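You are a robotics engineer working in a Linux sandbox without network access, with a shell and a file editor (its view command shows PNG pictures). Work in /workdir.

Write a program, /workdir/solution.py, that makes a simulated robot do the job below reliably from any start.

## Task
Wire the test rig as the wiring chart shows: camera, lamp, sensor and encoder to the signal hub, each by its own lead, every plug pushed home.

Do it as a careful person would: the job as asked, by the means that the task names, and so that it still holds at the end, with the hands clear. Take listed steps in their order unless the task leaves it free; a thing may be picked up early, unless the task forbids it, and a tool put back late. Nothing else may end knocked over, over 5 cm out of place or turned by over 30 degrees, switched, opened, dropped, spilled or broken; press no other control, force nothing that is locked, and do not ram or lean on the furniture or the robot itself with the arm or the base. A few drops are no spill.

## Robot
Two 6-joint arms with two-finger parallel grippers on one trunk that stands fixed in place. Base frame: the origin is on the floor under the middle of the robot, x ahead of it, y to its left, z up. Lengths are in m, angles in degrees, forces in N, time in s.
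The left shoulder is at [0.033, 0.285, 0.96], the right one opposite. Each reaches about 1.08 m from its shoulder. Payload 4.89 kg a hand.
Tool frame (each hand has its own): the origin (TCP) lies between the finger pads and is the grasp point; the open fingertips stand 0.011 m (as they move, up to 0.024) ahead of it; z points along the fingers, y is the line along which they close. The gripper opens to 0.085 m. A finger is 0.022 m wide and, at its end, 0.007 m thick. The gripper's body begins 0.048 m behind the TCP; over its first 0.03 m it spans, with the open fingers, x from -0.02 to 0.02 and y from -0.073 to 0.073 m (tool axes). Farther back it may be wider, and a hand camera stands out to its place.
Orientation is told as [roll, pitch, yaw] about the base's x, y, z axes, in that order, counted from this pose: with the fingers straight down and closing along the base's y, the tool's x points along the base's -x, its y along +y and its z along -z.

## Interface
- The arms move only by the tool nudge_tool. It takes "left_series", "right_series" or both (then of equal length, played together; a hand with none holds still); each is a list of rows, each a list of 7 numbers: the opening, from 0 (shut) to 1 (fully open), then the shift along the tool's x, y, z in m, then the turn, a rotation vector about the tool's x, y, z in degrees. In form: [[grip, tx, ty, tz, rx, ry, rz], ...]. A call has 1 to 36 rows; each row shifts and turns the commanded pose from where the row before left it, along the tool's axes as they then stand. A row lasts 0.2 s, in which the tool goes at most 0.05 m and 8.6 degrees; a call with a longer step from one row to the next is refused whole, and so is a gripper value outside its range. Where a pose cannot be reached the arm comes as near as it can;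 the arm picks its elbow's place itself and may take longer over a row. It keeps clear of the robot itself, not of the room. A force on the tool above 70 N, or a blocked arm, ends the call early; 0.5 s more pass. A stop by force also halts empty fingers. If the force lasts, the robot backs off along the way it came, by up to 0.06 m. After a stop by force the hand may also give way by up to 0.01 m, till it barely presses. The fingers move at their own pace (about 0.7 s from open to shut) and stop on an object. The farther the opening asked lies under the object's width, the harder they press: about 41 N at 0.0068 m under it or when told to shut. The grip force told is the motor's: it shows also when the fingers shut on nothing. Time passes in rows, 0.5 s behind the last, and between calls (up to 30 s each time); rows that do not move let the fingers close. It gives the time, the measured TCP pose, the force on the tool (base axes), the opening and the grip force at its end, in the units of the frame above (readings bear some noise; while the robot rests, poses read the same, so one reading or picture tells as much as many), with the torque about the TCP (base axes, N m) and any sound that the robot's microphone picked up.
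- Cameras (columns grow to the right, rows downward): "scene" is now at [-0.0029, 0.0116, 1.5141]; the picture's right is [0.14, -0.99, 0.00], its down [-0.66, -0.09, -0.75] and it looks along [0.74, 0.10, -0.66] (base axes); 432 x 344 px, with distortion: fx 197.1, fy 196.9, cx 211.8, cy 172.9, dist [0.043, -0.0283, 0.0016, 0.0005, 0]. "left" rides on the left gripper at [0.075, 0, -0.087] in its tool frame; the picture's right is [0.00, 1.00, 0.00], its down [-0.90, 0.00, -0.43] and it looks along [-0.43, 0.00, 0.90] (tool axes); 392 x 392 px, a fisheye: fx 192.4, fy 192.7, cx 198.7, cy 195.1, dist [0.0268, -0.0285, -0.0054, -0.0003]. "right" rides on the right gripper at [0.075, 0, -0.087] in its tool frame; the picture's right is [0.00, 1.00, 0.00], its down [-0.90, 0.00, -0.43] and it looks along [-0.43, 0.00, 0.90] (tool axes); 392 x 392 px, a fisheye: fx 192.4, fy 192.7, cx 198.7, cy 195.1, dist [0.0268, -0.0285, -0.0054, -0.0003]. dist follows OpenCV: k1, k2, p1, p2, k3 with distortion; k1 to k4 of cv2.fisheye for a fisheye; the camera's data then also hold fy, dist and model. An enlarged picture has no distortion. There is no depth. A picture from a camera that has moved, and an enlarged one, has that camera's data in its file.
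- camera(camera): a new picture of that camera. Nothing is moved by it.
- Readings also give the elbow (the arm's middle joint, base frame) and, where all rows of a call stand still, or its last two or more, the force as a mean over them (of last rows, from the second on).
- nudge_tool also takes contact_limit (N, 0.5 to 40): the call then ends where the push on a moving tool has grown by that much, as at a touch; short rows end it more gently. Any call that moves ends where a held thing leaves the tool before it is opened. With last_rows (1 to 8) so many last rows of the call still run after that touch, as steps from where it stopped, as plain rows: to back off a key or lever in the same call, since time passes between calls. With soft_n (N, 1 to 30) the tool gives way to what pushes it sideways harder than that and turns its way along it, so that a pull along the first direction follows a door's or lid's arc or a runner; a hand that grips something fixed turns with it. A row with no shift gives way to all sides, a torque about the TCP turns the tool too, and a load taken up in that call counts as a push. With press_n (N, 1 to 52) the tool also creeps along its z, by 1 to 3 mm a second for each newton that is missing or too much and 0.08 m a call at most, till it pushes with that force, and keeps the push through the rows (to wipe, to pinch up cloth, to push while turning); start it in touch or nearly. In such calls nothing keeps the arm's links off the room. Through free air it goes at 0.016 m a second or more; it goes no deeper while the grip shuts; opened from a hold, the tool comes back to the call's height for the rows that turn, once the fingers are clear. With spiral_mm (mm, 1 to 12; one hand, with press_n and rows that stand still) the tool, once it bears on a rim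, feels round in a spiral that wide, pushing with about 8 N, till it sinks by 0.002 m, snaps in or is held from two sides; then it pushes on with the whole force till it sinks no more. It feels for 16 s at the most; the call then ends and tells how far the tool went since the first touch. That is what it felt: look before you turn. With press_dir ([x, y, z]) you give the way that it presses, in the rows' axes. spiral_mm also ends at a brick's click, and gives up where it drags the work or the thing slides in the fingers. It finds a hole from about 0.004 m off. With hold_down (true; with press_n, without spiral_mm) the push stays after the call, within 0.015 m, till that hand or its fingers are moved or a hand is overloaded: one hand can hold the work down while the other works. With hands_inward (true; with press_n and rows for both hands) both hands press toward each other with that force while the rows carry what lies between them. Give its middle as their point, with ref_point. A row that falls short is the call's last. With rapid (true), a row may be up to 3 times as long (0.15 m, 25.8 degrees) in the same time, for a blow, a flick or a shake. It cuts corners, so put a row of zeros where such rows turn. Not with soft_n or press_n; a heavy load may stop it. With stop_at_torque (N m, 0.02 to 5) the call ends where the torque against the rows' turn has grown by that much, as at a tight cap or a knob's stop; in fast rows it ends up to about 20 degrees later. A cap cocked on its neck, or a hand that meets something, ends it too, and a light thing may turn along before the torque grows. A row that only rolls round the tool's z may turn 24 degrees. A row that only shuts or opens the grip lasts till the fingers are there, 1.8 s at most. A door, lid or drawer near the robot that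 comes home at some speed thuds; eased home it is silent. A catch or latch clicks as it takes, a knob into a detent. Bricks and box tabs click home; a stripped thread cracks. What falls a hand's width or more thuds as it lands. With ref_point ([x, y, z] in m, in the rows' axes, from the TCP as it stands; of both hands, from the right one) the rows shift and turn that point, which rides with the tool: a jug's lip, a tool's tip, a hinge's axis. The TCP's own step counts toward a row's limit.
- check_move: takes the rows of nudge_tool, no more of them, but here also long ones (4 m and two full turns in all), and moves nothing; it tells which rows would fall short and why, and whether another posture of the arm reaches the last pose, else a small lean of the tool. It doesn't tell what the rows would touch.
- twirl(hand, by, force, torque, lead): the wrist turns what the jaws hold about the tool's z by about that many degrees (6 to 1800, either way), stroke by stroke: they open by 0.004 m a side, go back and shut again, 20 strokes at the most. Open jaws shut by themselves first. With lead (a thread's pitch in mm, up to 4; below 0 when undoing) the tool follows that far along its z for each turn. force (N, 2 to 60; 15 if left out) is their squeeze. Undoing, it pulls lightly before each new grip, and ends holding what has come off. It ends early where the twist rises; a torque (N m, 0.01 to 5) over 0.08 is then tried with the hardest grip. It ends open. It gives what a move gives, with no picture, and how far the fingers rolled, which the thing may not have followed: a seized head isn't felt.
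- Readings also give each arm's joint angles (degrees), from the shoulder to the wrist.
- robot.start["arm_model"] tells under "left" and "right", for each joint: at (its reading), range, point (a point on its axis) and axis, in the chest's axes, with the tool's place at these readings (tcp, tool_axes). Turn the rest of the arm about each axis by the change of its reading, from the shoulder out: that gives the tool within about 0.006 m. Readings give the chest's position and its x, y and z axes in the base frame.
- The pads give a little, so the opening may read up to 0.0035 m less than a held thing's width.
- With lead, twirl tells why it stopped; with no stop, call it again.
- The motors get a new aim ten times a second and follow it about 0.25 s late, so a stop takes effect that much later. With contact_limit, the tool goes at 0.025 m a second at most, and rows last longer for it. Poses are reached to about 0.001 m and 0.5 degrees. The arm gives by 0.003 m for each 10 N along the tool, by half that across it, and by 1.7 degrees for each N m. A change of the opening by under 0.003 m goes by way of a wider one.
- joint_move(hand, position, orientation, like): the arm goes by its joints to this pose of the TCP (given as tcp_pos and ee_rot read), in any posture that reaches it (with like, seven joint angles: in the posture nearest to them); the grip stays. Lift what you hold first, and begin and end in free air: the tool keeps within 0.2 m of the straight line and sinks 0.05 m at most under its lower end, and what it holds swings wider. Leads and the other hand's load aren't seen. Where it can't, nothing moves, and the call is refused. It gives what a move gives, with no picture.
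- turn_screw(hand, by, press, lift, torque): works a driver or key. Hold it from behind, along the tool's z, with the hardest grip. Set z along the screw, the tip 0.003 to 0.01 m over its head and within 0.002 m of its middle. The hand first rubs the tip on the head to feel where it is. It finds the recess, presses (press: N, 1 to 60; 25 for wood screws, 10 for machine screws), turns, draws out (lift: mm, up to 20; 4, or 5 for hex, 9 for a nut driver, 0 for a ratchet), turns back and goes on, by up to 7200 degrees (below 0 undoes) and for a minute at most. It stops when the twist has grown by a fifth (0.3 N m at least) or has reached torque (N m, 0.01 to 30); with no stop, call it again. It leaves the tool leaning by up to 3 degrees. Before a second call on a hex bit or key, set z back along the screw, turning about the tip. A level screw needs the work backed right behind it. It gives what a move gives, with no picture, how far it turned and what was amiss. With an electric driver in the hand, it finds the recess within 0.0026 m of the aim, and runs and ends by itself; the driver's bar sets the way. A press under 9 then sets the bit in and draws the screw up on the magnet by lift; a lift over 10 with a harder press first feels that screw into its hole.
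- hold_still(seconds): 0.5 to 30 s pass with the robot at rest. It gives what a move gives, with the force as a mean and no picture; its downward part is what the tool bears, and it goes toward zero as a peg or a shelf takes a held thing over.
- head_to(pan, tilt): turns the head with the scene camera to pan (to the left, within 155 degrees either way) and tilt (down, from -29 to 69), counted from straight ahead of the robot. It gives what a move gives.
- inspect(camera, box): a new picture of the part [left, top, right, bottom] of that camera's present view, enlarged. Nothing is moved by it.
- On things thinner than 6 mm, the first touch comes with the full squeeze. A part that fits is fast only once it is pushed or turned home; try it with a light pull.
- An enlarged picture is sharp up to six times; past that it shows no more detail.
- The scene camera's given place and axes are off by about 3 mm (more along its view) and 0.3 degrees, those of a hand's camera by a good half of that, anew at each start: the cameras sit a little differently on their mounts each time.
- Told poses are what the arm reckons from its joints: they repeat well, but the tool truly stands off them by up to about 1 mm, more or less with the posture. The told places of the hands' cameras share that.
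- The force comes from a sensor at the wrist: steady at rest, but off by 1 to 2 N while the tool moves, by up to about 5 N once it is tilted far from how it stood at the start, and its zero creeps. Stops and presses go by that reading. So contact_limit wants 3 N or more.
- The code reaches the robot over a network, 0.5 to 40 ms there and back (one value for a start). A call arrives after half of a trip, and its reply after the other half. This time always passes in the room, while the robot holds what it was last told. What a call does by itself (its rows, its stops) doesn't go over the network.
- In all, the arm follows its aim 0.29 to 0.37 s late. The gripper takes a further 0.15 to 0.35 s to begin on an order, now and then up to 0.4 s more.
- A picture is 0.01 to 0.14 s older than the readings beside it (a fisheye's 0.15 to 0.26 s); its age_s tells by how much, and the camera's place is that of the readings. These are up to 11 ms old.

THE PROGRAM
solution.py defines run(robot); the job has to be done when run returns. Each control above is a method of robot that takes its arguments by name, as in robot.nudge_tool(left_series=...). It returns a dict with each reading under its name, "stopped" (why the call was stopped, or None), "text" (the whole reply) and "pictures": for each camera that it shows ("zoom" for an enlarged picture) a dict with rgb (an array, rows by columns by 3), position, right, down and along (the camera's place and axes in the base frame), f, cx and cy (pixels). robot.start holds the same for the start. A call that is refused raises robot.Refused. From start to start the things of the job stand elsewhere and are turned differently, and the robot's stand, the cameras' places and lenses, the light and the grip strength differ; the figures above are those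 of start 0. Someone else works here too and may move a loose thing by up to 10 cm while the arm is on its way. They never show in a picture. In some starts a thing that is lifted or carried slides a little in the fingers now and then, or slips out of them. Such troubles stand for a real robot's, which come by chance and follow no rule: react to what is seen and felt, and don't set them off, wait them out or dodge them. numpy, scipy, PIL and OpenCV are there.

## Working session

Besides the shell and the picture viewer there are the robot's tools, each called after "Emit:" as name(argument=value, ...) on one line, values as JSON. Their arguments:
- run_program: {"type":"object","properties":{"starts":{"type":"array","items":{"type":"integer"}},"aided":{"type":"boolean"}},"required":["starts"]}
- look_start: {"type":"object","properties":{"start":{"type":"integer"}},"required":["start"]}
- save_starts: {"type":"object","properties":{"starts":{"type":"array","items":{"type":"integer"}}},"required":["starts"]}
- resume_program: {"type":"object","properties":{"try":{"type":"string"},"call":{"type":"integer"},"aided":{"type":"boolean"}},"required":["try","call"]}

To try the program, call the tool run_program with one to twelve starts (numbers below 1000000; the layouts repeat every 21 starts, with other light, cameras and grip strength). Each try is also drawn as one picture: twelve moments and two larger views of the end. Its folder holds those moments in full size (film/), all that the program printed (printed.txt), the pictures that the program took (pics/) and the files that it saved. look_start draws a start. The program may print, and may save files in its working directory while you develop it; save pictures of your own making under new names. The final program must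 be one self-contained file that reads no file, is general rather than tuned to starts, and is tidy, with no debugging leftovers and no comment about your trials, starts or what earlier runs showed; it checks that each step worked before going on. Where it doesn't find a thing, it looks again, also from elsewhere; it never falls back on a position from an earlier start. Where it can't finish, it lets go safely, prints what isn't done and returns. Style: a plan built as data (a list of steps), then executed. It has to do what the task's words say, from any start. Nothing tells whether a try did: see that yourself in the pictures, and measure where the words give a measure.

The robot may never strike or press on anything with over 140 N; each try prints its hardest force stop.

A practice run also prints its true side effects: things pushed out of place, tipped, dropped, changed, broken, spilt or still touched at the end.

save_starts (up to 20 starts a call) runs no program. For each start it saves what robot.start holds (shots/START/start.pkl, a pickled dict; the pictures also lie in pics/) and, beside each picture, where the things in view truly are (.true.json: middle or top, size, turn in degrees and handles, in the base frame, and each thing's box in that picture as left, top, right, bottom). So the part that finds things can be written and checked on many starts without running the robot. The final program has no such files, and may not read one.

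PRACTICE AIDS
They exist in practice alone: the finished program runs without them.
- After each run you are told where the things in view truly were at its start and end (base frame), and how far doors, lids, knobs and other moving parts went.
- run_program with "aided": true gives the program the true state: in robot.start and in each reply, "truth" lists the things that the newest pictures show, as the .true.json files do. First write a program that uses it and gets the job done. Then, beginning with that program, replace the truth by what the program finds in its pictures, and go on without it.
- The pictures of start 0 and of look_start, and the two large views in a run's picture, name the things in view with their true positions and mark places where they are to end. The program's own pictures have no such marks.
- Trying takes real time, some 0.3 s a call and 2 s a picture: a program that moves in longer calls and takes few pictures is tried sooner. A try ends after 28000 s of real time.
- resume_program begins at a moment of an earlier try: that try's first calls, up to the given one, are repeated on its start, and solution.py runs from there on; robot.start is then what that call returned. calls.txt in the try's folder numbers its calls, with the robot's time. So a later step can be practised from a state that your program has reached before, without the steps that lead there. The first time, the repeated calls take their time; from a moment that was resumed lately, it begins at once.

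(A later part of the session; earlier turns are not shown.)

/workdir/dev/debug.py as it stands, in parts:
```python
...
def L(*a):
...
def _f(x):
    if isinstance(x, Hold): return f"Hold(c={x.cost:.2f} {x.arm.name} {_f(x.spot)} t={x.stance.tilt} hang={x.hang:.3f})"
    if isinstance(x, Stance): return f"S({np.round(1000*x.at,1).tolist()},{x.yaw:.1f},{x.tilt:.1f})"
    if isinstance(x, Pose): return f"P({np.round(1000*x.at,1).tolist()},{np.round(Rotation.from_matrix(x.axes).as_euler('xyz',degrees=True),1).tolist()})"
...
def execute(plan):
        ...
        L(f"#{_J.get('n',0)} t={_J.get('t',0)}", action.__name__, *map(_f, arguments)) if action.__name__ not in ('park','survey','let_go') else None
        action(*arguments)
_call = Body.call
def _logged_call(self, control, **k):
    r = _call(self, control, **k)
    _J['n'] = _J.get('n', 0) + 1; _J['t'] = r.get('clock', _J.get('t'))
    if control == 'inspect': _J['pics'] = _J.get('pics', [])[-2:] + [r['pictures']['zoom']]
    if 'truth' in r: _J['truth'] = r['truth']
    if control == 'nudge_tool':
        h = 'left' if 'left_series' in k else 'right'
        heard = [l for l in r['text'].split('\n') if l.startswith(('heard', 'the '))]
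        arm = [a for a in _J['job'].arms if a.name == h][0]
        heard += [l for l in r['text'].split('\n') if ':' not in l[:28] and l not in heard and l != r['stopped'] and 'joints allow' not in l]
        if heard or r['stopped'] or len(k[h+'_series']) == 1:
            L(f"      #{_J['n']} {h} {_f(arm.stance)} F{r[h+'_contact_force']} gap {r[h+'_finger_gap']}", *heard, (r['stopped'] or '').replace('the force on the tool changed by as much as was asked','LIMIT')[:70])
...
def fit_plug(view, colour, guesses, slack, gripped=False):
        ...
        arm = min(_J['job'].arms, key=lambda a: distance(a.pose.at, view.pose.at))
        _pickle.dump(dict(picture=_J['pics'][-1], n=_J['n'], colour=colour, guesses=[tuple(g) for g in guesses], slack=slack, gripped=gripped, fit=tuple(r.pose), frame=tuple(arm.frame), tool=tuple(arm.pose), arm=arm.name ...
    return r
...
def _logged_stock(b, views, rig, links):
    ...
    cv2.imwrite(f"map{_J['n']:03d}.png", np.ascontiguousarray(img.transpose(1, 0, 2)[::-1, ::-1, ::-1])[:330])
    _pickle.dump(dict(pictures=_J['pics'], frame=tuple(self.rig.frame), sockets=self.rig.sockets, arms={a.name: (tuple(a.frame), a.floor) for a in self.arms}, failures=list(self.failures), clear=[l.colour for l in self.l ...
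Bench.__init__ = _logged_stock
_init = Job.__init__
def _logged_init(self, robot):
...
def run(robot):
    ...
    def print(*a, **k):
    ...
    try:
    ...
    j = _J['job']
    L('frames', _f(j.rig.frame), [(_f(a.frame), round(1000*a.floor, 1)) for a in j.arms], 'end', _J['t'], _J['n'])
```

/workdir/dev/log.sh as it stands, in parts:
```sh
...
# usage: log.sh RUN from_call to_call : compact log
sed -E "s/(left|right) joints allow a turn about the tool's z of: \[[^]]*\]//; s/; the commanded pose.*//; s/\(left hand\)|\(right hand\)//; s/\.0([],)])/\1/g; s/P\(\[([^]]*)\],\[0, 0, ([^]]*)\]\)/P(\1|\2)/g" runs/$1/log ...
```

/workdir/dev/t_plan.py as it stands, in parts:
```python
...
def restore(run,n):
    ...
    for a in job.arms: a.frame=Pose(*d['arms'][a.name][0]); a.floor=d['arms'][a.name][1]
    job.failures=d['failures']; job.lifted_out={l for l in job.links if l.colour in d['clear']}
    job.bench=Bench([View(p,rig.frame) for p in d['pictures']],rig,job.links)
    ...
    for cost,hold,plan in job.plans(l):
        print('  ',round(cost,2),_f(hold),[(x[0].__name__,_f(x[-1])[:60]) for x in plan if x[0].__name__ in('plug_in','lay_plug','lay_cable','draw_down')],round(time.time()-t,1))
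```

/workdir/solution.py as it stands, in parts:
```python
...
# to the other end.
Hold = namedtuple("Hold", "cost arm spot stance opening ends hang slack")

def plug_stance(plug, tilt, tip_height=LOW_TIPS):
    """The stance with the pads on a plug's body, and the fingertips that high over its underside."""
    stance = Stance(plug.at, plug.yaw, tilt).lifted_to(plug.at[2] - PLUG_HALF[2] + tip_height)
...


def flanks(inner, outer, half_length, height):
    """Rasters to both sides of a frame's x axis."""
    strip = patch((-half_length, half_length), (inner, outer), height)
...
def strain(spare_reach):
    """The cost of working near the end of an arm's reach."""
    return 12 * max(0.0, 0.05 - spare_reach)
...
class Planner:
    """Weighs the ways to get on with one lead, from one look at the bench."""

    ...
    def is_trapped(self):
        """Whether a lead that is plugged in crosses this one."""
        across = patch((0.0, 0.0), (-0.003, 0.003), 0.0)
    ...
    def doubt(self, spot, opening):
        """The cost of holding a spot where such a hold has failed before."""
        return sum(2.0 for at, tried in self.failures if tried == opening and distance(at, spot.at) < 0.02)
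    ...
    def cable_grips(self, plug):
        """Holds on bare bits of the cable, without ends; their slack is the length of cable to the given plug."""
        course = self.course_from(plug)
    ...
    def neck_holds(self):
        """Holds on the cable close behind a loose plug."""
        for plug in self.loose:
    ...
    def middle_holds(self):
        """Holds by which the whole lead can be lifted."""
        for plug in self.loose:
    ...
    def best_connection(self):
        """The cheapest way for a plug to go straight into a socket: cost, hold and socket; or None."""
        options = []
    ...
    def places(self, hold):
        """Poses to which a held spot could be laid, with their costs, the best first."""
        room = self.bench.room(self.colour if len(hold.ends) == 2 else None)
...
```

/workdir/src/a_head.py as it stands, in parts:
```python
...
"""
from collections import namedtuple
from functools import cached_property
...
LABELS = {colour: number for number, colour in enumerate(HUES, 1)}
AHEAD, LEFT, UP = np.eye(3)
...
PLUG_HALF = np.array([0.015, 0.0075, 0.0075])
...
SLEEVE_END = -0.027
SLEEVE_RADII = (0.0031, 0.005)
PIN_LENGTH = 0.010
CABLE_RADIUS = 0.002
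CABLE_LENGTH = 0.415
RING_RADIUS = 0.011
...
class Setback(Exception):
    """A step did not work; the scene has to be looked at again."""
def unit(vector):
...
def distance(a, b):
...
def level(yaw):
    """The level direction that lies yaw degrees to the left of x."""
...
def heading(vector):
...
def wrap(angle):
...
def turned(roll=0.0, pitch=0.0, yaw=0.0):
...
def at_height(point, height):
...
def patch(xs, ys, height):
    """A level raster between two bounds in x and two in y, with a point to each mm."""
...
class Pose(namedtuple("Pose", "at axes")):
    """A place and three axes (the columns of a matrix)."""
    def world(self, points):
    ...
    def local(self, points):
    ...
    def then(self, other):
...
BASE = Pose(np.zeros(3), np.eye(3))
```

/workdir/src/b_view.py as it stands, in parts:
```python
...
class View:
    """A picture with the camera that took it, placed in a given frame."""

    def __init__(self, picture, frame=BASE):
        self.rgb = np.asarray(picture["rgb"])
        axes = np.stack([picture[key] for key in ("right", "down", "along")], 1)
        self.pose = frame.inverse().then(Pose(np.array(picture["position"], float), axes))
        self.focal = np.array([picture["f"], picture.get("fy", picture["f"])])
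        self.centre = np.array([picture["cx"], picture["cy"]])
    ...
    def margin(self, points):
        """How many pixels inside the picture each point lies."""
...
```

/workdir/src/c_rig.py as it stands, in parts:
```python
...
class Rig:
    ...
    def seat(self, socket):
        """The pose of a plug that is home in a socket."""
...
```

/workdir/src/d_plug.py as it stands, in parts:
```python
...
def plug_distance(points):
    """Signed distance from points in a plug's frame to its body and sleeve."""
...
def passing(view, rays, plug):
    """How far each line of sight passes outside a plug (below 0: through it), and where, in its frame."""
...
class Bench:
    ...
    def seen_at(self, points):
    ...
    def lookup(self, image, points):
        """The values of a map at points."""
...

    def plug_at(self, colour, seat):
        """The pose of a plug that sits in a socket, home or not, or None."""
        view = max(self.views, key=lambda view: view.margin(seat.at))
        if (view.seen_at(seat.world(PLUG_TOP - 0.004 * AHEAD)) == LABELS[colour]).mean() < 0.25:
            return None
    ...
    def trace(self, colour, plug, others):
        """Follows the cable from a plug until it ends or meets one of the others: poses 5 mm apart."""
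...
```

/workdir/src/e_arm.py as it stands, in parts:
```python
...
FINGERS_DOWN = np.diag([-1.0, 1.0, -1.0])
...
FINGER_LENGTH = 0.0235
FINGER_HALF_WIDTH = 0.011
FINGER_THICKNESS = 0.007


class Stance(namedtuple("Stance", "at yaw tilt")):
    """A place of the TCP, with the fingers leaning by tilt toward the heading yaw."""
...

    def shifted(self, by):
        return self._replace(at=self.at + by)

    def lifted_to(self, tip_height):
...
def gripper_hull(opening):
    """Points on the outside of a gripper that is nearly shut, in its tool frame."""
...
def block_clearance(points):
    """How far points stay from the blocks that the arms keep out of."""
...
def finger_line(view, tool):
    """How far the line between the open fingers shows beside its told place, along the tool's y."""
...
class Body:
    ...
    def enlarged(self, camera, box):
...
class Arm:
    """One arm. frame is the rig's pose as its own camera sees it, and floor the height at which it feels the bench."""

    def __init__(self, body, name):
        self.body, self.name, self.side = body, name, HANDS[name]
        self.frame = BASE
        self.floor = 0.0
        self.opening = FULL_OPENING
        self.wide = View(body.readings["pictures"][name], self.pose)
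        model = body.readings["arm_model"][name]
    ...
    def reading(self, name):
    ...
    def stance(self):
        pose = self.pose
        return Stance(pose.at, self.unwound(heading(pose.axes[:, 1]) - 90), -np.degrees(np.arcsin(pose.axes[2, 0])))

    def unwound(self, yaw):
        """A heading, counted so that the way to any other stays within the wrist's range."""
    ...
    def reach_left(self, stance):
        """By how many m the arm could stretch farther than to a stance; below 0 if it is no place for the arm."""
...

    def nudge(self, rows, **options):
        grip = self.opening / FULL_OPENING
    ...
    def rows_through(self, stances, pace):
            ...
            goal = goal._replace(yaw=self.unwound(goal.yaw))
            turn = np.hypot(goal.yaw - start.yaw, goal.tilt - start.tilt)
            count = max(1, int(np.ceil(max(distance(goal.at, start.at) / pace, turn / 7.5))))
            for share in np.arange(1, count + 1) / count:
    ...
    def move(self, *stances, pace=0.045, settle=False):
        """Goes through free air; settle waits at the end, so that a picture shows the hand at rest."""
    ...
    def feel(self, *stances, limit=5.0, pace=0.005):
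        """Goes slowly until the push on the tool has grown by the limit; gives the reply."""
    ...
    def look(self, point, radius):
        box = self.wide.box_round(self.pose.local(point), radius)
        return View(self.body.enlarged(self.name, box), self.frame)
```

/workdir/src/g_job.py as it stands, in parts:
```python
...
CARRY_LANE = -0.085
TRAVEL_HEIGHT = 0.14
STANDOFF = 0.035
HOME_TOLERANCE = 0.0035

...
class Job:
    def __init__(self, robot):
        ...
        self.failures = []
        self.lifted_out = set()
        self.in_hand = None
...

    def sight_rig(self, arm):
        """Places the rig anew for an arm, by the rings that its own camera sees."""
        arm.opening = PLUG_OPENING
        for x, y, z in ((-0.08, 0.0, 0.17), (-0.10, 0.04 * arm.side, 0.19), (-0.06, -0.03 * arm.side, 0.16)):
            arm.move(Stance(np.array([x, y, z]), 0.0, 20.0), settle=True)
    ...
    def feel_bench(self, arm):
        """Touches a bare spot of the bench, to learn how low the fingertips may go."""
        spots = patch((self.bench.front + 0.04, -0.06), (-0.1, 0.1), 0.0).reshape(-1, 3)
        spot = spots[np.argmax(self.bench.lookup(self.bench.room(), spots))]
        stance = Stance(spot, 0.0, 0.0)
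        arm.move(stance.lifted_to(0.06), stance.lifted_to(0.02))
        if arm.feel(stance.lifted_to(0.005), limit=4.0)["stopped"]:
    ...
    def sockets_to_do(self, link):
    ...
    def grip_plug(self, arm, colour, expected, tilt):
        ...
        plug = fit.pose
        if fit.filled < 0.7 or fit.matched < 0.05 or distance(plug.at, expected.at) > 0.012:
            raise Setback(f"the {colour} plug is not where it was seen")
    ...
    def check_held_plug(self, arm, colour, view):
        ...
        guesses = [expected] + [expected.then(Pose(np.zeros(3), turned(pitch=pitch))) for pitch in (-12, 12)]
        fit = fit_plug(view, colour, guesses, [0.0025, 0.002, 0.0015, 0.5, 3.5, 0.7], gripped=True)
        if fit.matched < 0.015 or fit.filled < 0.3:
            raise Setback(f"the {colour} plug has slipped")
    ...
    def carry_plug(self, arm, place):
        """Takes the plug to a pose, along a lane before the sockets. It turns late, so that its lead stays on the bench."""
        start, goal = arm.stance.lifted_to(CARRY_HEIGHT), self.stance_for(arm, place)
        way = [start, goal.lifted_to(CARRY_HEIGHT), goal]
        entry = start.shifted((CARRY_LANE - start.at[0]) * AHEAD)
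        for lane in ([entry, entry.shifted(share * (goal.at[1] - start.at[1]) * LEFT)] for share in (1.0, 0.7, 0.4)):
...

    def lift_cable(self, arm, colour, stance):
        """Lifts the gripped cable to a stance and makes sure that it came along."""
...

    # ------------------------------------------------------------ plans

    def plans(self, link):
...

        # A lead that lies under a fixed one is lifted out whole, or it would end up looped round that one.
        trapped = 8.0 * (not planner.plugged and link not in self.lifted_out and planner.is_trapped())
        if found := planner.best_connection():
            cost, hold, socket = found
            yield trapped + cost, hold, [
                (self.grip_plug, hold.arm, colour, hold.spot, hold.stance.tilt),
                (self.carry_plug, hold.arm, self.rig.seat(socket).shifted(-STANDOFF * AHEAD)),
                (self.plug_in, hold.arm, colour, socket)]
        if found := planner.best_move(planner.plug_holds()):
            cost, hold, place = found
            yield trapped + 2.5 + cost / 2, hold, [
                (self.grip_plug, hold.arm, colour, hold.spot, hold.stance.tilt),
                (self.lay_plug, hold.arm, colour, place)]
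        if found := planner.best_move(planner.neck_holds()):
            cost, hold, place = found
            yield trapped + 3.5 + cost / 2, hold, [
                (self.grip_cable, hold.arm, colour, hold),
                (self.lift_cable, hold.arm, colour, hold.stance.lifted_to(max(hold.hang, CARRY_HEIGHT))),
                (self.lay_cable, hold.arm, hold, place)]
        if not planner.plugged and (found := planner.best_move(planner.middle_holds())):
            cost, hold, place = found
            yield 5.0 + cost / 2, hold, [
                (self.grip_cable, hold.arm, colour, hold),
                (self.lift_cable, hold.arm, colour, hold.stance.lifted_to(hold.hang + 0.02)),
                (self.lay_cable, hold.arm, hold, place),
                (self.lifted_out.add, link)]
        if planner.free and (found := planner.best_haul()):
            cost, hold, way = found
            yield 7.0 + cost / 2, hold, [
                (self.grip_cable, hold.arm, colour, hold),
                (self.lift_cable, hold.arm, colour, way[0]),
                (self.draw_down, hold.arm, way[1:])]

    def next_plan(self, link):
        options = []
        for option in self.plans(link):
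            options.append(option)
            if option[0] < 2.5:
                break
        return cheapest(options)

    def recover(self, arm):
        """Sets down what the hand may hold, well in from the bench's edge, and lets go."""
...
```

View /tmp/m.png

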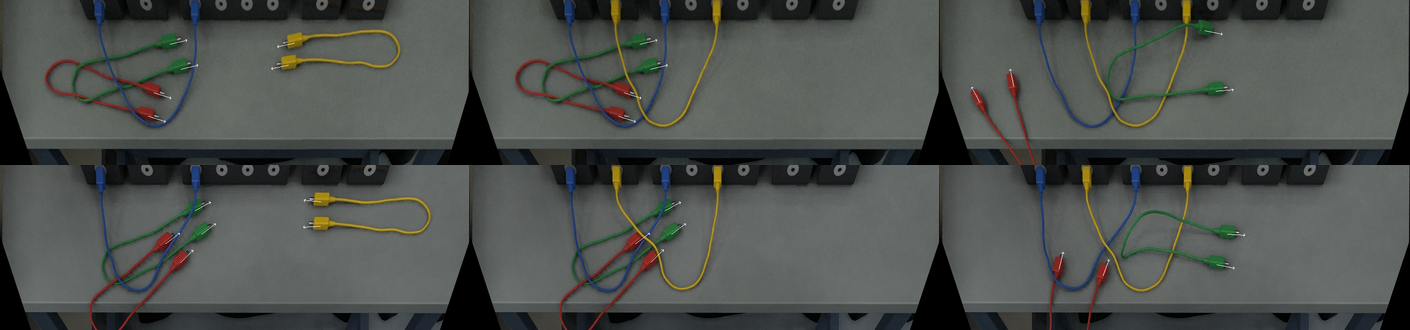

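```bash
cd /workdir && cp -r src /tmp/src_v2 && python3 - <<'E'
s=open('src/e_arm.py').read()
def rep(a,b,cnt=1):
    global s
    assert a in s,a
    s=s.replace(a,b,cnt)
rep('''FINGER_THICKNESS = 0.007
''','''FINGER_THICKNESS = 0.007
SPARE_REACH = 0.018
''')
rep(s[s.index('class Stance('):s.index("    def shifted(self, by):\n        return self._replace")],'''class Stance(namedtuple("Stance", "at yaw tilt roll", defaults=[0.0])):
    """A place of the TCP. The fingers point toward the heading yaw by tilt, and to the left of it by roll."""

    @property
    def pose(self):
        return Pose(self.at, turned(self.roll, -self.tilt, self.yaw) @ FINGERS_DOWN)

    @property
    def tip_height(self):
        """The height of the lowest corner of the fingertips."""
        return self.at[2] - np.abs(self.pose.axes[2]) @ [FINGER_HALF_WIDTH, FINGER_THICKNESS, FINGER_LENGTH]

''')
rep('''        self.floor = 0.0
        self.opening''','''        self.floor = 0.0
        self.camera_error = 0.0
        self.opening''')
rep('''    """One arm. frame is the rig's pose as its own camera sees it, and floor the height at which it feels the bench."""
''','''    """One arm.

    frame is the rig's pose as its own camera sees it, floor the height at which it feels the
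    bench, and camera_error how far that camera's told place is off along the tool's y.
    """
''')
rep('''        pose = self.pose
        return Stance(pose.at, self.unwound(heading(pose.axes[:, 1]) - 90), -np.degrees(np.arcsin(pose.axes[2, 0])))
''','''        pose = self.pose
        roll, pitch, yaw = Rotation.from_matrix(pose.axes @ FINGERS_DOWN).as_euler("xyz", degrees=True)
        return Stance(pose.at, self.unwound(yaw), -pitch, roll)
''')
rep('''    def nudge(self, rows''','''    def reaching(self, tips, yaw):
        """The most upright stance that has the fingertips at a point, or None. It leans outward to gain reach."""
        outward = level(heading(tips - self.frame.local(self.shoulder)) - yaw)
        for lean in range(0, 41, 10):
            stance = Stance(tips, yaw, *(lean * outward[:2]))
            stance = stance.shifted(-FINGER_LENGTH * stance.pose.axes[:, 2])
            if self.reach_left(stance) > SPARE_REACH:
                return stance
        return None

    def nudge(self, rows''')
rep('''            turn = np.hypot(goal.yaw - start.yaw, goal.tilt - start.tilt)
''','''            turn = np.linalg.norm(np.subtract(goal[1:], start[1:]))
''')
rep("turn / 7.5)","turn / 6.5)")
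rep('''        return View(self.body.enlarged(self.name, box), self.frame)
''','''        return View(self.body.enlarged(self.name, box), self.frame, -self.camera_error * self.pose.axes[:, 1])
''')
open('src/e_arm.py','w').write(s)

s=open('src/b_view.py').read()
rep('''    """A picture with the camera that took it, placed in a given frame."""

    def __init__(self, picture, frame=BASE):''','''    """A picture with the camera that took it, placed in a given frame and shifted there by a correction."""

    def __init__(self, picture, frame=BASE, correction=0.0):''')
rep('''picture["position"], float), axes))
''','''picture["position"], float), axes)).shifted(correction)
''')
open('src/b_view.py','w').write(s)

s=open('src/d_plug.py').read()
rep('''    def plug_at(self, colour, seat):
        """The pose of a plug that sits in a socket, home or not, or None."""
        view = max(self.views, key=lambda view: view.margin(seat.at))
''','''    def view_of(self, point):
        return max(self.views, key=lambda view: view.margin(point))

    def clutter(self, colour, plug):
        """What shows round a lying plug without being part of it: a label and a point in its frame to each square mm."""
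        view, points = self.view_of(plug.at), patch((-0.015, 0.015), (-0.022, 0.022), 0.0)
        labels = view.seen_at(plug.world(points))
        points, labels = points[labels > 0], labels[labels > 0]
        outside = passing(view, unit(plug.world(points) - view.pose.at), plug)[0] > 0.003
        foreign = outside | (labels != LABELS[colour])
        return labels[foreign], points[foreign]

    def plug_at(self, colour, seat):
        """The pose of a plug that sits in a socket, home or not, or None."""
        view = self.view_of(seat.at)
''')
open('src/d_plug.py','w').write(s)
E
cat > src/f_plan.py <<'E'
# ---------------------------------------------------------------- choosing what to do

PLUG_OPENING = 0.025
CABLE_OPENING = 0.016
HULLS = {opening: gripper_hull(opening) for opening in (PLUG_OPENING, CABLE_OPENING)}
TILTS = (20, 10, 0, 30)
LOW_TIPS = 0.0015
TIPS_OVER_CABLE = 0.0048
DROP_HEIGHT = 0.008
STANDOFF = 0.035
RAISED_ZONE = -0.12  # beyond this x the leads that are plugged in hang in the air
LEG_SPACING = 0.048  # a lead springs back to a U with its plugs this far apart

# A way to take hold of a lead. spot is the pose of the plug or of the bit of cable that is gripped.
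# ends tells where the plugs that come along will lie, in the spot's frame, once it is laid down
# again, and hang how high it has to be lifted for them to hang free. slack is the length of cable
# to the other end.
Hold = namedtuple("Hold", "cost arm spot stance opening ends hang slack")


def plug_stance(plug, tilt, tip_height=LOW_TIPS):
    """The stance with the pads on a plug's body, and the fingertips that high over its underside."""
    stance = Stance(plug.at, plug.yaw, tilt).lifted_to(plug.at[2] - PLUG_HALF[2] + tip_height)
    return stance.shifted(-(0.002 + (stance.at - plug.at)[2] * np.tan(np.radians(tilt))) * level(plug.yaw))


def flanks(inner, outer, half_length, height):
    """Rasters to both sides of a frame's x axis."""
    strip = patch((-half_length, half_length), (inner, outer), height)
    return np.concatenate([strip, strip * [1, -1, 1]])


def strain(spare_reach):
    """The cost of working near the end of an arm's reach."""
    return 12 * max(0.0, 0.05 - spare_reach)


def cheapest(options):
    return min(options, key=lambda option: option[0], default=None)


class Planner:
    """Weighs the ways to get on with one lead, from one look at the bench."""

    def __init__(self, rig, arms, bench, link, failures):
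        self.rig, self.arms, self.bench, self.failures = rig, arms, bench, failures
        self.colour, self.label = link.colour, LABELS[link.colour]
        self.plugged, self.loose = bench.plugged[link], bench.loose[link]
        self.free = [socket for socket in (link.port, link.device) if socket not in self.plugged]
        self.anchor = next((plug.world(SLEEVE_END * AHEAD) for plug in self.plugged.values()), None)
        self.all_plugs = [plug for other in bench.loose for plug in (*bench.plugged[other].values(), *bench.loose[other])]
        self.fixed_labels = [LABELS[other.colour] for other, plugs in bench.plugged.items() if other != link and plugs]

    @cached_property
    def room(self):
        return self.bench.room(None if self.plugged else self.colour)

    def course_from(self, plug):
        return self.bench.trace(self.colour, plug, [end for end in (*self.loose, *self.plugged.values()) if end is not plug])

    def is_trapped(self):
        """Whether a lead that is plugged in crosses this one."""
        across = patch((0.0, 0.0), (-0.003, 0.003), 0.0)
        return any(np.isin(self.bench.seen_at(spot.world(across)), self.fixed_labels).any()
                   for plug in self.loose for spot in self.course_from(plug))

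    def is_clear(self, stance, opening, held=None):
        """Whether the gripper stays off the rig and off all plugs but the one that it holds, and its body off the leads."""
        points = stance.pose.world(HULLS[opening])
        near = [plug for plug in self.all_plugs if plug is not held and distance(plug.at, stance.at) < 0.1]
        return (block_clearance(points) > 0.003 and points[HULLS[opening][:, 2] < -0.04, 2].min() > 0.03
                and all(plug_distance(plug.local(points)).min() > 0.002 for plug in near))

    def reach_left_at(self, socket, arm, tilt):
        return arm.reach_left(plug_stance(self.rig.seat(socket), tilt).shifted(0.01 * AHEAD))

    def doubt(self, spot, opening):
        """The cost of holding a spot where such a hold has failed before."""
        return sum(2.0 for at, tried in self.failures if tried == opening and distance(at, spot.at) < 0.02)

    # ------------------------------------------------------------ ways to take hold

    def plug_holds(self):
        for plug in self.loose:
            over = self.bench.seen_at(plug.world(patch((-0.013, 0.022), (-0.004, 0.004), PLUG_HALF[2])))
            if np.mean((over > 0) & (over != self.label)) > 0.06:
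                continue
            labels, points = self.bench.clutter(self.colour, plug)
            crowded = len(labels) > 15
            # A cable in the air would be caught between the fingers and taken along.
            raised = [self.label] + self.fixed_labels * int(plug.at[0] > RAISED_ZONE)
            snagged = np.sum(np.isin(labels, raised) & (np.abs(points[:, 1]) < 0.016)) > 12
            for arm, (rank, tilt) in product(self.arms, enumerate(TILTS)):
                stance = plug_stance(plug, tilt)
                spare = arm.reach_left(stance)
                if spare > SPARE_REACH and self.is_clear(stance, PLUG_OPENING, plug):
                    cost = 0.2 * rank + crowded * (0.3 + 0.02 * tilt) + 5 * snagged + strain(spare)
                    yield Hold(cost + self.doubt(plug, PLUG_OPENING), arm, plug, stance, PLUG_OPENING, [BASE], 0.0, CABLE_LENGTH)

    def cable_grips(self, plug):
        """Holds on bare bits of the cable, without ends; their slack is the length of cable to the given plug."""
        course = self.course_from(plug)
        in_the_air = plug.at[2] - PLUG_HALF[2]
        for step in range(3 + 2 * int(in_the_air / 0.003), len(course) - 1, 2):
            spot = Pose(course[step].at, turned(yaw=heading(course[step + 1].at - course[step - 1].at)))
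            beside = self.bench.seen_at(spot.world(flanks(0.006, 0.018, 0.014, 0.0)))
            under = self.bench.seen_at(spot.world(patch((-0.012, 0.012), (-0.004, 0.004), 0.0)))
            stray = np.mean(beside > 0) + np.mean((under > 0) & (under != self.label))
            if spot.at[0] < self.bench.front + 0.003 or stray > 0.08:
                continue
            for arm, turn in product(self.arms, (0, 180)):
                grip = spot.then(Pose(np.zeros(3), turned(yaw=turn)))
                stance = Stance(grip.at, grip.yaw, 0).lifted_to(LOW_TIPS)
                if arm.reach_left(stance) > SPARE_REACH and self.is_clear(stance, CABLE_OPENING):
                    cost = 15 * stray + abs(wrap(grip.yaw)) / 900 + self.doubt(grip, CABLE_OPENING)
                    yield Hold(cost, arm, grip, stance, CABLE_OPENING, [], 0.0, 0.005 * (step + 1) - in_the_air)

    def neck_holds(self):
        """Holds on the cable close behind a loose plug."""
        for plug in self.loose:
            for hold in self.cable_grips(plug):
                if hold.slack < 0.16:
                    way = heading(hold.spot.local(plug.at))
                    end = Pose((hold.slack - SLEEVE_END) * level(way), turned(yaw=way))
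                    yield hold._replace(cost=hold.cost + 15 * hold.slack, ends=[end],
                                        hang=hold.slack + PLUG_LENGTH, slack=CABLE_LENGTH - hold.slack)

    def middle_holds(self):
        """Holds by which the whole lead can be lifted."""
        for plug in self.loose:
            for hold in self.cable_grips(plug):
                off_middle = abs(hold.slack - CABLE_LENGTH / 2)
                if off_middle < 0.14:
                    way = heading(hold.spot.local(np.mean([end.at for end in self.loose], 0)))
                    legs = CABLE_LENGTH / 2 + np.array([off_middle, -off_middle])
                    ends = [Pose((leg + 0.012) * level(way), turned(yaw=way)) for leg in legs]
                    yield hold._replace(cost=hold.cost + 25 * off_middle, ends=ends, hang=legs[0] + PLUG_LENGTH)

    # ------------------------------------------------------------ ways into a socket

    def upset(self, places, yaw, other_places, side, socket):
        """The cost of what the springy lead does to its other plug, on that side, when the first goes to a socket.

        If the U is opened and drawn backward, the other plug stays. If it is drawn far forward, the other plug
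        swings outward. Otherwise it follows to the rig, where it is hard to get at.
        """
        rest = next(other for other in self.free if other != socket)
        outward = side * level(yaw + 90)
        travel = self.rig.seat(socket).at - STANDOFF * AHEAD - places
        advance, closing = travel @ level(yaw), travel @ outward > 0
        following = np.where(closing, 0.4 + 12 * np.clip(0.22 - advance, 0, 0.2), 1.2 * np.clip(advance / 0.08 + 0.25, 0, 1))
        swung_to = other_places[..., 0] + outward[0] * np.where(closing, 0.03, 0.35 * np.maximum(advance - 0.03, 0))
        cramped = 40 * np.maximum(self.bench.front + 0.04 - swung_to, 0) + 25 * np.maximum(swung_to + 0.055, 0)
        crossed = side * (self.rig.sockets[rest] - self.rig.sockets[socket])[1] < 0
        return 3 * crossed + following + cramped

    def best_connection(self):
        """The cheapest way for a plug to go straight into a socket: cost, hold and socket; or None."""
        options = []
        for hold, socket in product(self.plug_holds(), self.free):
            spare = self.reach_left_at(socket, hold.arm, hold.stance.tilt)
            if spare > SPARE_REACH:
                plug = hold.spot
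                cost = hold.cost + strain(spare) + distance(plug.at, self.rig.sockets[socket])
                for other in self.loose:
                    if other is not plug:
                        cost += self.upset(plug.at, plug.yaw, other.at, np.sign(plug.local(other.at)[1]), socket)
                options.append((cost, hold, socket))
        return cheapest(options)

    # ------------------------------------------------------------ ways to a better place

    def places(self, hold):
        """Poses to which a held spot could be laid, with their costs, the best first."""
        whole = len(hold.ends) == 2
        goal = self.rig.sockets[self.free].mean(0) - 0.13 * AHEAD
        scatter = 0.02 + 0.05 * hold.hang
        xs, ys = np.arange(-0.05 - scatter, self.bench.front + 0.04 + scatter, -0.012), np.arange(-0.33, 0.331, 0.015)
        landings = np.array(list(product(xs, ys, [hold.spot.at[2]])))
        options = []
        for pin in range(-105, 106, 15):
            axes = turned(yaw=pin - hold.ends[0].yaw)
            spots = landings - axes @ hold.ends[0].at
            aside = whole * LEG_SPACING / 2 * level(pin + 90)
            ends = np.array([spots + axes @ end.at + along * level(pin) + side * aside
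                             for end, along, side in product(hold.ends, (-0.015, 0.025), (-1, 1))])
            crowding = 1 - np.minimum(self.bench.lookup(self.room, ends).min(0) / (scatter + 0.01), 1)
            costs = 4 * crowding + 2 * distance(landings, goal) + 6 * np.abs(landings - goal)[:, 0]
            if whole:
                sockets = sorted(self.free, key=lambda socket: -self.rig.sockets[socket][1])
                costs += np.minimum(*(self.upset(landings - side * aside, pin, landings + side * aside, side, socket)
                                      for side, socket in zip((-1, 1), sockets)))
            else:
                costs += abs(pin) / 200 + abs(wrap(pin - hold.spot.yaw - hold.ends[0].yaw)) / 300
            fine = (spots[:, 0] > self.bench.front + (0.05 if whole else 0.025)) & (spots[:, 0] < -0.05)
            if self.anchor is not None:
                fine &= distance(spots, self.anchor) < hold.slack - 0.07
                fine &= distance(landings + hold.hang * UP, self.anchor) < hold.slack - 0.05
            options += [(cost, Pose(spot, axes)) for cost, spot in zip(costs[fine], spots[fine])]
        return sorted(options, key=lambda option: option[0])

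    def is_handy(self, hold, place):
        """Whether the plugs can go on to their sockets once the held spot lies at a place."""
        ends = [place.then(end) for end in hold.ends]
        return all(any(min(self.reach_left_at(socket, arm, tilt), arm.reach_left(plug_stance(end, tilt)) - 0.02) > SPARE_REACH
                       for arm, end, tilt in product(self.arms, ends, TILTS[:2])) for socket in self.free)

    def stances_along(self, hold, points, yaw):
        """The stances that take a held cable through the points, or None."""
        way = []
        for point in points:
            stance = hold.arm.reaching(point, yaw)
            if stance is None or not self.is_clear(stance, hold.opening):
                return None
            way.append(stance)
        return way

    def laying(self, hold, place):
        """The stances that lay a hold down at a place, or None. A cable is kept taut in an arc about its plugs' pins."""
        if hold.opening == PLUG_OPENING:
            stance = plug_stance(place, hold.stance.tilt)
            fine = hold.arm.reach_left(stance) > SPARE_REACH and self.is_clear(stance, PLUG_OPENING, hold.spot)
            return [stance] if fine else None
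        radius, back = hold.hang - DROP_HEIGHT - 0.002, -level(place.yaw + hold.ends[0].yaw)
        pivot = at_height(place.at, DROP_HEIGHT) - radius * back
        arc = [pivot + radius * (np.sin(angle) * back + np.cos(angle) * UP) for angle in np.radians((0, 22, 45, 68, 90))]
        return self.stances_along(hold, [arc[0] + 0.035 * UP, *arc], place.yaw)

    def lifting(self, hold):
        """The stances that lift a hold till its plugs hang free, or None.

        A whole lead is first drawn toward the rig, so that it drags no other lead over the bench's edge.
        """
        if hold.opening == PLUG_OPENING:
            return [hold.stance]
        top = at_height(hold.spot.at, hold.hang + 0.03)
        if self.anchor is not None and distance(top, self.anchor) > hold.slack - 0.02:
            return None
        if len(hold.ends) == 1:
            return self.stances_along(hold, [top], hold.spot.yaw)
        inward = max(-0.09 - top[0], 0) * AHEAD
        away = np.sign(hold.spot.at[1] - hold.spot.world(hold.ends[0].at)[1]) * LEFT
        ways = (self.stances_along(hold, [at_height(top + shift, 0.05), top + shift], hold.spot.yaw)
                for shift in (inward + 0.05 * away, inward, inward - 0.04 * away, 0.0))
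        return next(filter(None, ways), None)

    def best_move(self, holds):
        """The cheapest way to lay the lead somewhere better by one of the holds, or None.

        It gives the cost, the hold, the place, and the stances on the way up and on the way down.
        """
        options = []
        for hold in sorted(holds, key=lambda hold: hold.cost)[:16]:
            if len(options) < 4 and (up := self.lifting(hold)):
                for cost, place in self.places(hold)[:400]:
                    if self.is_handy(hold, place) and (down := self.laying(hold, place)):
                        options.append((hold.cost + cost, hold, place, up, down))
                        break
        return cheapest(options)

    def best_pull(self):
        """The cheapest way to pull in a loose lead whose middle is beyond the bench's edge: cost, hold and stances; or None."""
        holds = list(self.middle_holds())
        options = []
        if all(hold.hang > CABLE_LENGTH / 2 + PLUG_LENGTH + 0.035 for hold in holds):
            for hold in holds:
                goal = at_height(hold.spot.at + 0.1 * AHEAD, DROP_HEIGHT)
                way = self.stances_along(hold, [hold.spot.at + 0.02 * UP, goal], hold.spot.yaw)
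                if way and hold.spot.at[0] < self.bench.front + 0.05:
                    options.append((hold.cost, hold, way))
        return cheapest(options)

    def best_haul(self):
        """The cheapest way to draw in a lead by its plugged end: cost, hold and stances; or None."""
        options = []
        for plug in self.plugged.values():
            for hold, side in product(self.cable_grips(plug), (1, -1)):
                radius = min(hold.slack, CABLE_LENGTH / 2) - 0.012
                pivot = np.array([-0.06, *self.anchor[1:]])
                arc = [pivot + radius * (side * np.sin(angle) * LEFT + np.cos(angle) * UP) for angle in np.radians((0, 30, 60, 90))]
                down = at_height(arc[-1] - 0.015 * AHEAD, DROP_HEIGHT)
                if way := self.stances_along(hold, [*arc, down], hold.spot.yaw):
                    crowding = 1 - min(self.bench.lookup(self.room, down - 0.05 * AHEAD) / 0.05, 1)
                    options.append((hold.cost + crowding + 15 * abs(hold.slack - CABLE_LENGTH / 2), hold, way))
        return cheapest(options)


E
python3 - <<'E'
s=open('/workdir/src/a_head.py').read()
def rep(a,b,cnt=1):
    global s
    assert a in s,a
    s=s.replace(a,b,cnt)
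rep("PIN_LENGTH = 0.010\n","PIN_LENGTH = 0.010\nPLUG_LENGTH = PIN_LENGTH + PLUG_HALF[0] - SLEEVE_END\n")
rep("from collections import namedtuple","from collections import Counter, namedtuple")
open('/workdir/src/a_head.py','w').write(s)

s=open('/workdir/src/g_job.py').read()
rep("STANDOFF = 0.035\n","")
rep('''        action(*arguments)

''','''        action(*arguments)


def attempt(plan):
    """Runs a list of steps up to the first that fails; tells whether all of them worked."""
    try:
        execute(plan)
    except Setback as setback:
        print(f"setback: {setback}")
        return False
    return True

''')
rep("self.lifted_out = set()","self.lifts = Counter()")
rep('''    def sight_rig(self, arm):''','''    def bare_spot(self):
        spots = patch((self.bench.front + 0.04, -0.06), (-0.1, 0.1), 0.0).reshape(-1, 3)
        return spots[np.argmax(self.bench.lookup(self.bench.room(), spots))]

    def centre_camera(self, arm):
        """Sees the open fingers against the bare bench, to learn where the hand camera truly sits."""
        arm.opening = PLUG_OPENING
        stance = Stance(self.bare_spot() - 0.04 * AHEAD, 0.0, 0.0)
        arm.move(stance.lifted_to(TRAVEL_HEIGHT), stance.lifted_to(0.07), settle=True)
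        arm.camera_error += finger_line(arm.look(arm.pose.world(0.017 * UP), 0.036), arm.pose)

    def sight_rig(self, arm):''')
rep('''        arm.opening = PLUG_OPENING
        for x, y, z in''','''        for x, y, z in''')
rep('''        spots = patch((self.bench.front + 0.04, -0.06), (-0.1, 0.1), 0.0).reshape(-1, 3)
        spot = spots[np.argmax(self.bench.lookup(self.bench.room(), spots))]
        stance = Stance(spot, 0.0, 0.0)
''','''        stance = Stance(self.bare_spot(), 0.0, 0.0)
''')
rep("[0.0025, 0.002, 0.0015, 0.5, 3.5, 0.7]","[0.0025, 0.001, 0.0015, 0.5, 3.5, 0.7]")
rep("if fit.matched < 0.015 or fit.filled < 0.3:","if fit.matched < 0.008 or fit.filled < 0.2:")
rep("fit.matched < 0.05 or","fit.matched < 0.035 or")
rep('''"""Takes the plug to a pose, along a lane before the sockets. It turns late, so that its lead stays on the bench."""''',
    '''"""Takes the plug along the row of sockets and then to a pose. It turns late, so that its lead sweeps little."""''')
rep("entry = start.shifted((CARRY_LANE - start.at[0]) * AHEAD)","entry = start.shifted(min(CARRY_LANE - start.at[0], 0) * AHEAD)")
a=s.index("    def lift_cable("); b=s.index("    # ------------------------------------------------------------ plans")
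s=s[:a]+'''    def lift_cable(self, arm, colour, way):
        """Lifts the gripped cable through the stances and makes sure that it came along."""
        arm.move(*way, pace=0.015, settle=True)
        tips = arm.pose.then(BASE.shifted((FINGER_LENGTH - CABLE_RADIUS) * UP))
        shown = arm.look(tips.at, 0.03).seen_at(tips.world(patch((0.008, 0.018), (-0.005, 0.005), 0.0)))
        if np.mean(shown == LABELS[colour]) < 0.1:
            raise Setback(f"the {colour} cable is not in the fingers")

    def lay_cable(self, arm, way):
        """Lets what hangs from the fingers come to rest at the first stance, and lays it down through the others."""
        arm.move(way[0], pace=0.018, settle=True)
        arm.move(*way[1:-1], way[-1].shifted(0.017 * UP), pace=0.018)
        arm.feel(way[-1])

'''+s[b:]
a=s.index("        # A lead that lies under a fixed one"); b=s.index("    def next_plan(")
s=s[:a]+'''        # A lead that lies under a fixed one is lifted out whole, or it would end up looped round that one.
        trapped = 8.0 * (not planner.plugged and not self.lifts[link] and planner.is_trapped())
        if found := planner.best_connection():
            cost, hold, socket = found
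            yield trapped + cost, hold, [
                (self.grip_plug, hold.arm, colour, hold.spot, hold.stance.tilt),
                (self.carry_plug, hold.arm, self.rig.seat(socket).shifted(-STANDOFF * AHEAD)),
                (self.plug_in, hold.arm, colour, socket)]
        dragging = trapped + 2.0 * (not planner.plugged)
        if found := planner.best_move(planner.plug_holds()):
            cost, hold, place, _, _ = found
            yield dragging + 2.5 + (cost + hold.cost) / 2, hold, [
                (self.grip_plug, hold.arm, colour, hold.spot, hold.stance.tilt),
                (self.lay_plug, hold.arm, colour, place)]
        if found := planner.best_move(planner.neck_holds()):
            cost, hold, _, up, down = found
            yield dragging + 3.0 + cost / 2, hold, [
                (self.grip_cable, hold.arm, colour, hold),
                (self.lift_cable, hold.arm, colour, up),
                (self.lay_cable, hold.arm, down)]
        if not planner.plugged and (found := planner.best_pull()):
            cost, hold, way = found
            yield 2.5 + cost / 2, hold, [
                (self.grip_cable, hold.arm, colour, hold),
                (self.lift_cable, hold.arm, colour, way[:1]),
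                (self.lay_cable, hold.arm, way)]
        if not planner.plugged and (found := planner.best_move(planner.middle_holds())):
            cost, hold, _, up, down = found
            yield 3.0 + 0.7 * self.lifts[link] + cost / 2, hold, [
                (self.grip_cable, hold.arm, colour, hold),
                (self.lift_cable, hold.arm, colour, up),
                (self.lay_cable, hold.arm, down),
                (self.lifts.update, [link])]
        if planner.free and (found := planner.best_haul()):
            cost, hold, way = found
            yield 7.0 + 5.0 * len(planner.loose) + cost / 2, hold, [
                (self.grip_cable, hold.arm, colour, hold),
                (self.lift_cable, hold.arm, colour, way[:1]),
                (self.lay_cable, hold.arm, way)]

'''+s[b:]
a=s.index("    def recover(")
s=s[:a]+'''    def set_down(self, arm):
        """Sets down what the shut hand may hold, well in from the bench's edge."""
        stance = arm.stance
        if stance.tip_height > 0.012 and arm.reading("finger_gap") > 0.001:
            over = stance.shifted((CARRY_LANE - stance.at[0]) * AHEAD)
            inward = 0.0 if self.in_hand else -0.7 * np.sign(stance.at[1]) * stance.tip_height
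            self.lay_cable(arm, [over, over.shifted(inward * LEFT).lifted_to(0.004)])

    def connect(self, link, tries):
        """Works on a link until both of its plugs are seen to be home."""
        for _ in range(tries):
            if not self.sockets_to_do(link):
                return
            found = self.next_plan(link)
            for arm in self.arms:
                if found is None:
                    attempt([(self.survey_by_hand, arm)])
                    attempt([(self.park, arm)])
                    found = self.next_plan(link)
            if found is None:
                return
            _, hold, plan = found
            if not attempt(plan):
                self.failures.append((hold.spot.at, hold.opening))
                if hold.arm.opening == 0.0:
                    attempt([(self.set_down, hold.arm)])
            for step in ((self.let_go, hold.arm, hold.opening), (self.park, hold.arm), (self.survey,)):
                attempt([step])


def run(robot):
    job = Job(robot)
    preparation = [(job.park, arm) for arm in job.arms] + [(job.find_rig,), (job.survey,)]
    preparation += [(step, arm) for arm in job.arms for step in (job.centre_camera, job.sight_rig, job.feel_bench, job.park)]
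    if attempt(preparation):
        execute([(job.connect, link, tries) for tries in (9, 5, 3) for link in job.links])
    undone = [link.colour for link in job.links if job.bench is None or job.sockets_to_do(link)]
    if undone or not job.links:
        print("not done:", ", ".join(f"the {colour} lead" for colour in undone) or "all leads")
    else:
        print("all leads are connected as the chart shows")


'''
open('/workdir/src/g_job.py','w').write(s)

s=open('/workdir/dev/debug.py').read()
rep('''{x.yaw:.1f},{x.tilt:.1f})"''','''{x.yaw:.1f},{x.tilt:.1f}{'' if abs(x.roll)<1 else ',%.0f'%x.roll})"''')
rep("clear=[l.colour for l in self.lifted_out]","clear=[l.colour for l in self.lifts.elements()]")
rep("round(1000*a.floor, 1))","round(1000*a.floor, 1), round(1000*a.camera_error, 1))")
rep("frame=tuple(arm.frame), tool","frame=tuple(arm.frame), camera=tuple(view.pose), tool")
rep("_init = Job.__init__","""_plans = Job.plans
def _logged_plans(self, link):
    for o in _plans(self, link):
        L(f"      option {o[0]:.2f} {o[1].arm.name}", [x[0].__name__ for x in o[2]][-1]); yield o
Job.plans = _logged_plans
_init = Job.__init__""")
open('/workdir/dev/debug.py','w').write(s)
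s=open('/workdir/dev/t_plan.py').read()
rep("job.lifted_out={l for l in job.links if l.colour in d['clear']}","job.lifts=Counter(l for c in d['clear'] for l in job.links if l.colour==c)")
rep("""[(x[0].__name__,_f(x[-1])[:60]) for x in plan if x[0].__name__ in('plug_in','lay_plug','lay_cable','draw_down')],round(time.time()-t,1))""","""*[(_f([x[-1][0],x[-1][-1]]) if isinstance(x[-1],list) else _f(x[-1])) for x in plan if x[0].__name__ in('plug_in','lay_plug','lay_cable')],round(time.time()-t,1))""")
open('/workdir/dev/t_plan.py','w').write(s)
E
./build.sh && python3 dev/t_plan.py 010_start0 12 blue 010_start0 54 yellow 010_start0 100 green 010_start0 146 red 010_start0 116 green 010_start0 162 red 010_start1 130 red 010_start4 12 blue 010_start4 71 yellow 010_start4 242 red 010_start0 192 red| sed 's/\[0.0, 0.0, //g; s/\.0\([],)]\)/\1/g'
```

```text
1531 solution.py
010_start0 12 blue [P([-144, 18, 7.5],76]), P([-97, 9, 7.5],84])] []
   0.68 Hold(c=0.00 left P([-144, 18, 7.5],76]) t=20 hang=0.000) 0 0.1
   4.73 Hold(c=0.00 left P([-144, 18, 7.5],76]) t=20 hang=0.000) P([-142, 105, 7.5],0]) 0.1
   5.46 Hold(c=0.38 left P([-148.8, -27.9, 2],76]) t=0 hang=0.072) [S([-130.6, 90, 128.5],-8,0), S([-192.6, 90, 31.5],-8,0)] 0.4
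   3.22 Hold(c=0.10 right P([-158.5, -201.6, 2],-12]) t=0 hang=0.262) [S([-131.1, -30, 318.5],178,-0), S([-131.1, 222, 31.5],178,-0)] 0.9
010_start0 54 yellow [P([-36, -150, 7.5],84]), P([-83, -142, 7.5],84])] []
   2.24 Hold(c=0.00 right P([-83, -142, 7.5],84]) t=20 hang=0.000) 1 0.1
   4.68 Hold(c=0.00 right P([-83, -142, 7.5],84]) t=20 hang=0.000) P([-130, 45, 7.5],0]) 0.1
   5.39 Hold(c=0.38 left P([-86.3, -189.1, 2],76]) t=0 hang=0.072) [S([-118.6, 45, 128.5],-9.9,0), S([-180.6, 45, 31.5],-9.9,0)] 0.3
   3.6 Hold(c=1.03 right P([-121.8, -333.8, 2],-80]) t=0 hang=0.297) [S([-132.8, 30, 353.5],-61.7,-0), S([-132.9, -257, 31.5],-61.7,0)] 0.7
010_start0 100 green [P([-74, 79, 7.5],-92]), P([-26, 78, 7.5],-92])] []
   13.4 Hold(c=0.40 left P([-69.4, 126.7, 2],-88]) t=0 hang=0.072) [S([-118.6, -75, 128.5],7.5,0), S([-180.6, -75, 31.5],7.5,0)] 0.2
   3.06 Hold(c=0.06 left P([-48.2, 293.3, 2],-0]) t=0 hang=0.262) [S([-138.9, -104, 318.5],-14.5,0), S([-73.6, 139.4, 31.5],-14.5,0)] 0.5
010_start0 146 red [P([-176, 149, 7.5],-84]), P([-128, 152, 7.5],-84])] []
   8.99 Hold(c=0.15 right P([-176, 149, 7.5],-84]) t=20 hang=0.000) 7 0.0
   12.66 Hold(c=0.00 left P([-176, 149, 7.5],-84]) t=20 hang=0.000) P([-130, -165, 7.5],0]) 0.1
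   13.39 Hold(c=0.39 left P([-126.9, 200.2, 2],-84]) t=0 hang=0.072) [S([-118.6, -165, 128.5],7.3,0), S([-180.6, -165, 31.5],7.3,0)] 0.3
   3.08 Hold(c=1.15 left P([-197.2, 339.7, 2],80]) t=0 hang=0.302) [S([-197.2, 339.7, 45.5],80,0), S([-97.2, 339.7, 31.5],80,0)] 0.4
   3.64 Hold(c=1.05 left P([-196.1, 344.9, 2],66]) t=0 hang=0.297) [S([-140.8, -291.4, 350.4],53.2,-5.9,-29), S([-132.9, -13, 31.5],53.2,0)] 0.9
010_start0 116 green [P([-115, -122, 7.5],-84]), P([-155, -77, 7.5],-68])] []
   0.19 Hold(c=0.00 left P([-115, -122, 7.5],-84]) t=20 hang=0.000) 3 0.0
   4.64 Hold(c=0.00 left P([-155, -77, 7.5],-68]) t=20 hang=0.000) P([-130, -60, 7.5],0]) 0.1
   5.36 Hold(c=0.38 left P([-165.5, -33, 2],-72]) t=0 hang=0.072) [S([-118.6, -75, 128.5],4.5,0), S([-180.6, -75, 31.5],4.5,0)] 0.3
   4.26 Hold(c=1.03 left P([-79.7, 69.3, 2],82]) t=0 hang=0.297) [S([-132.8, -60, 353.5],-79.9,0), S([-138.1, -340.9, 30.1],-79.9,17.3,10)] 0.6
010_start0 162 red [P([-189, -66, 7.5],-100]), P([-95, -91, 7.5],-92])] []
   1.31 Hold(c=0.00 right P([-189, -66, 7.5],-100]) t=20 hang=0.000) 7 0.0
   4.69 Hold(c=0.00 left P([-189, -66, 7.5],-100]) t=20 hang=0.000) P([-130, -165, 7.5],0]) 0.1
   5.41 Hold(c=0.39 left P([-178.3, -19.7, 2],82]) t=0 hang=0.072) [S([-118.6, -165, 128.5],-175,-0), S([-180.6, -165, 31.5],-175,-0)] 0.2
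   3.82 Hold(c=0.15 left P([-102.9, 131.7, 2],-28]) t=0 hang=0.262) [S([-144.5, -218.3, 317.1],-32.5,19.5,-4), S([-73.6, 19.4, 31.5],-32.5,0)] 0.6
010_start1 130 red [P([-129, 198, 7.5],-68]), P([-173, 181, 7.5],-68])] []
   8.9 Hold(c=0.00 left P([-129, 198, 7.5],-68]) t=20 hang=0.000) 5 0.0
   12.65 Hold(c=0.00 left P([-129, 198, 7.5],-68]) t=20 hang=0.000) P([-130, -195, 7.5],0]) 0.1
   13.36 Hold(c=0.37 left P([-186.3, 225.8, 2],-64]) t=0 hang=0.072) [S([-121.7, -192.3, 128.1],9.5,6.4,-8), S([-180.6, -195, 31.5],9.5,0)] 0.3
   3.63 Hold(c=2.25 left P([-230.4, 315.6, 2],-60]) t=0 hang=0.347) [S([-230.4, 315.6, 45.5],-60,0), S([-130.4, 315.6, 31.5],-60,0)] 0.4
   4.56 Hold(c=2.25 left P([-230.4, 315.6, 2],-60]) t=0 hang=0.347) [S([-151.6, -261, 400.4],-107.2,14,27), S([-55.9, 56.5, 31.5],-107.2,0)] 1.2
010_start4 12 blue [P([-142, -81, 7.5],68]), P([-188, -66, 7.5],68])] []
   0.78 Hold(c=0.00 left P([-188, -66, 7.5],68]) t=20 hang=0.000) 0 0.1
   4.7 Hold(c=0.00 left P([-142, -81, 7.5],68]) t=20 hang=0.000) P([-130, 255, 7.5],0]) 0.1
   5.43 Hold(c=0.38 left P([-199.8, -110.6, 2],68]) t=0 hang=0.072) [S([-118.6, 270, 128.5],-7.1,0), S([-180.6, 270, 31.5],-7.1,0)] 0.3
   3.21 Hold(c=0.08 left P([-233, -281.1, 2],-20]) t=0 hang=0.262) [S([-119.1, 330, 318.5],-1.9,0), S([-119.1, 78, 31.5],-1.9,0)] 0.7
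010_start4 71 yellow [P([-71, -106, 7.5],76])] []
   0.81 Hold(c=0.70 left P([-71, -106, 7.5],76]) t=0 hang=0.000) 4 0.0
   5.43 Hold(c=0.70 left P([-71, -106, 7.5],76]) t=0 hang=0.000) P([-130, -30, 7.5],0]) 0.1
   5.46 Hold(c=0.38 left P([-77.4, -152.4, 2],72]) t=0 hang=0.072) [S([-119.1, -26.1, 128.5],4.9,0), S([-179, -42.2, 31.5],4.9,0)] 0.2
   3.24 Hold(c=0.09 right P([-142.7, -314.9, 2],-8]) t=0 hang=0.262) [S([-150.9, -104, 318.5],175.9,-0), S([-85.6, 139.4, 31.5],175.9,-0)] 0.5
010_start4 242 red [P([-52, -77, 7.5],-36])] [5]
   0.19 Hold(c=0.00 right P([-52, -77, 7.5],-36]) t=20 hang=0.000) 7 0.0
   2.58 Hold(c=0.00 left P([-52, -77, 7.5],-36]) t=20 hang=0.000) P([-130, -255, 7.5],0]) 0.1
   3.27 Hold(c=0.34 left P([-85.5, -50.9, 2],-32]) t=0 hang=0.072) [S([-121.4, -252.1, 128.1],5.9,6.2,-8), S([-180.6, -255, 31.5],5.9,0)] 0.2
010_start0 192 red [P([-19, -259, 7.5],148])] [7]
   12.35 Hold(c=0.00 left P([-128.8, -110.5, 2],-0.7]) t=0 hang=0.000) [S([-68.2, -251.6, 236],-0.7,22.1,-20), S([-75, -74.4, 31.5],-0.7,0)] 0.2
```

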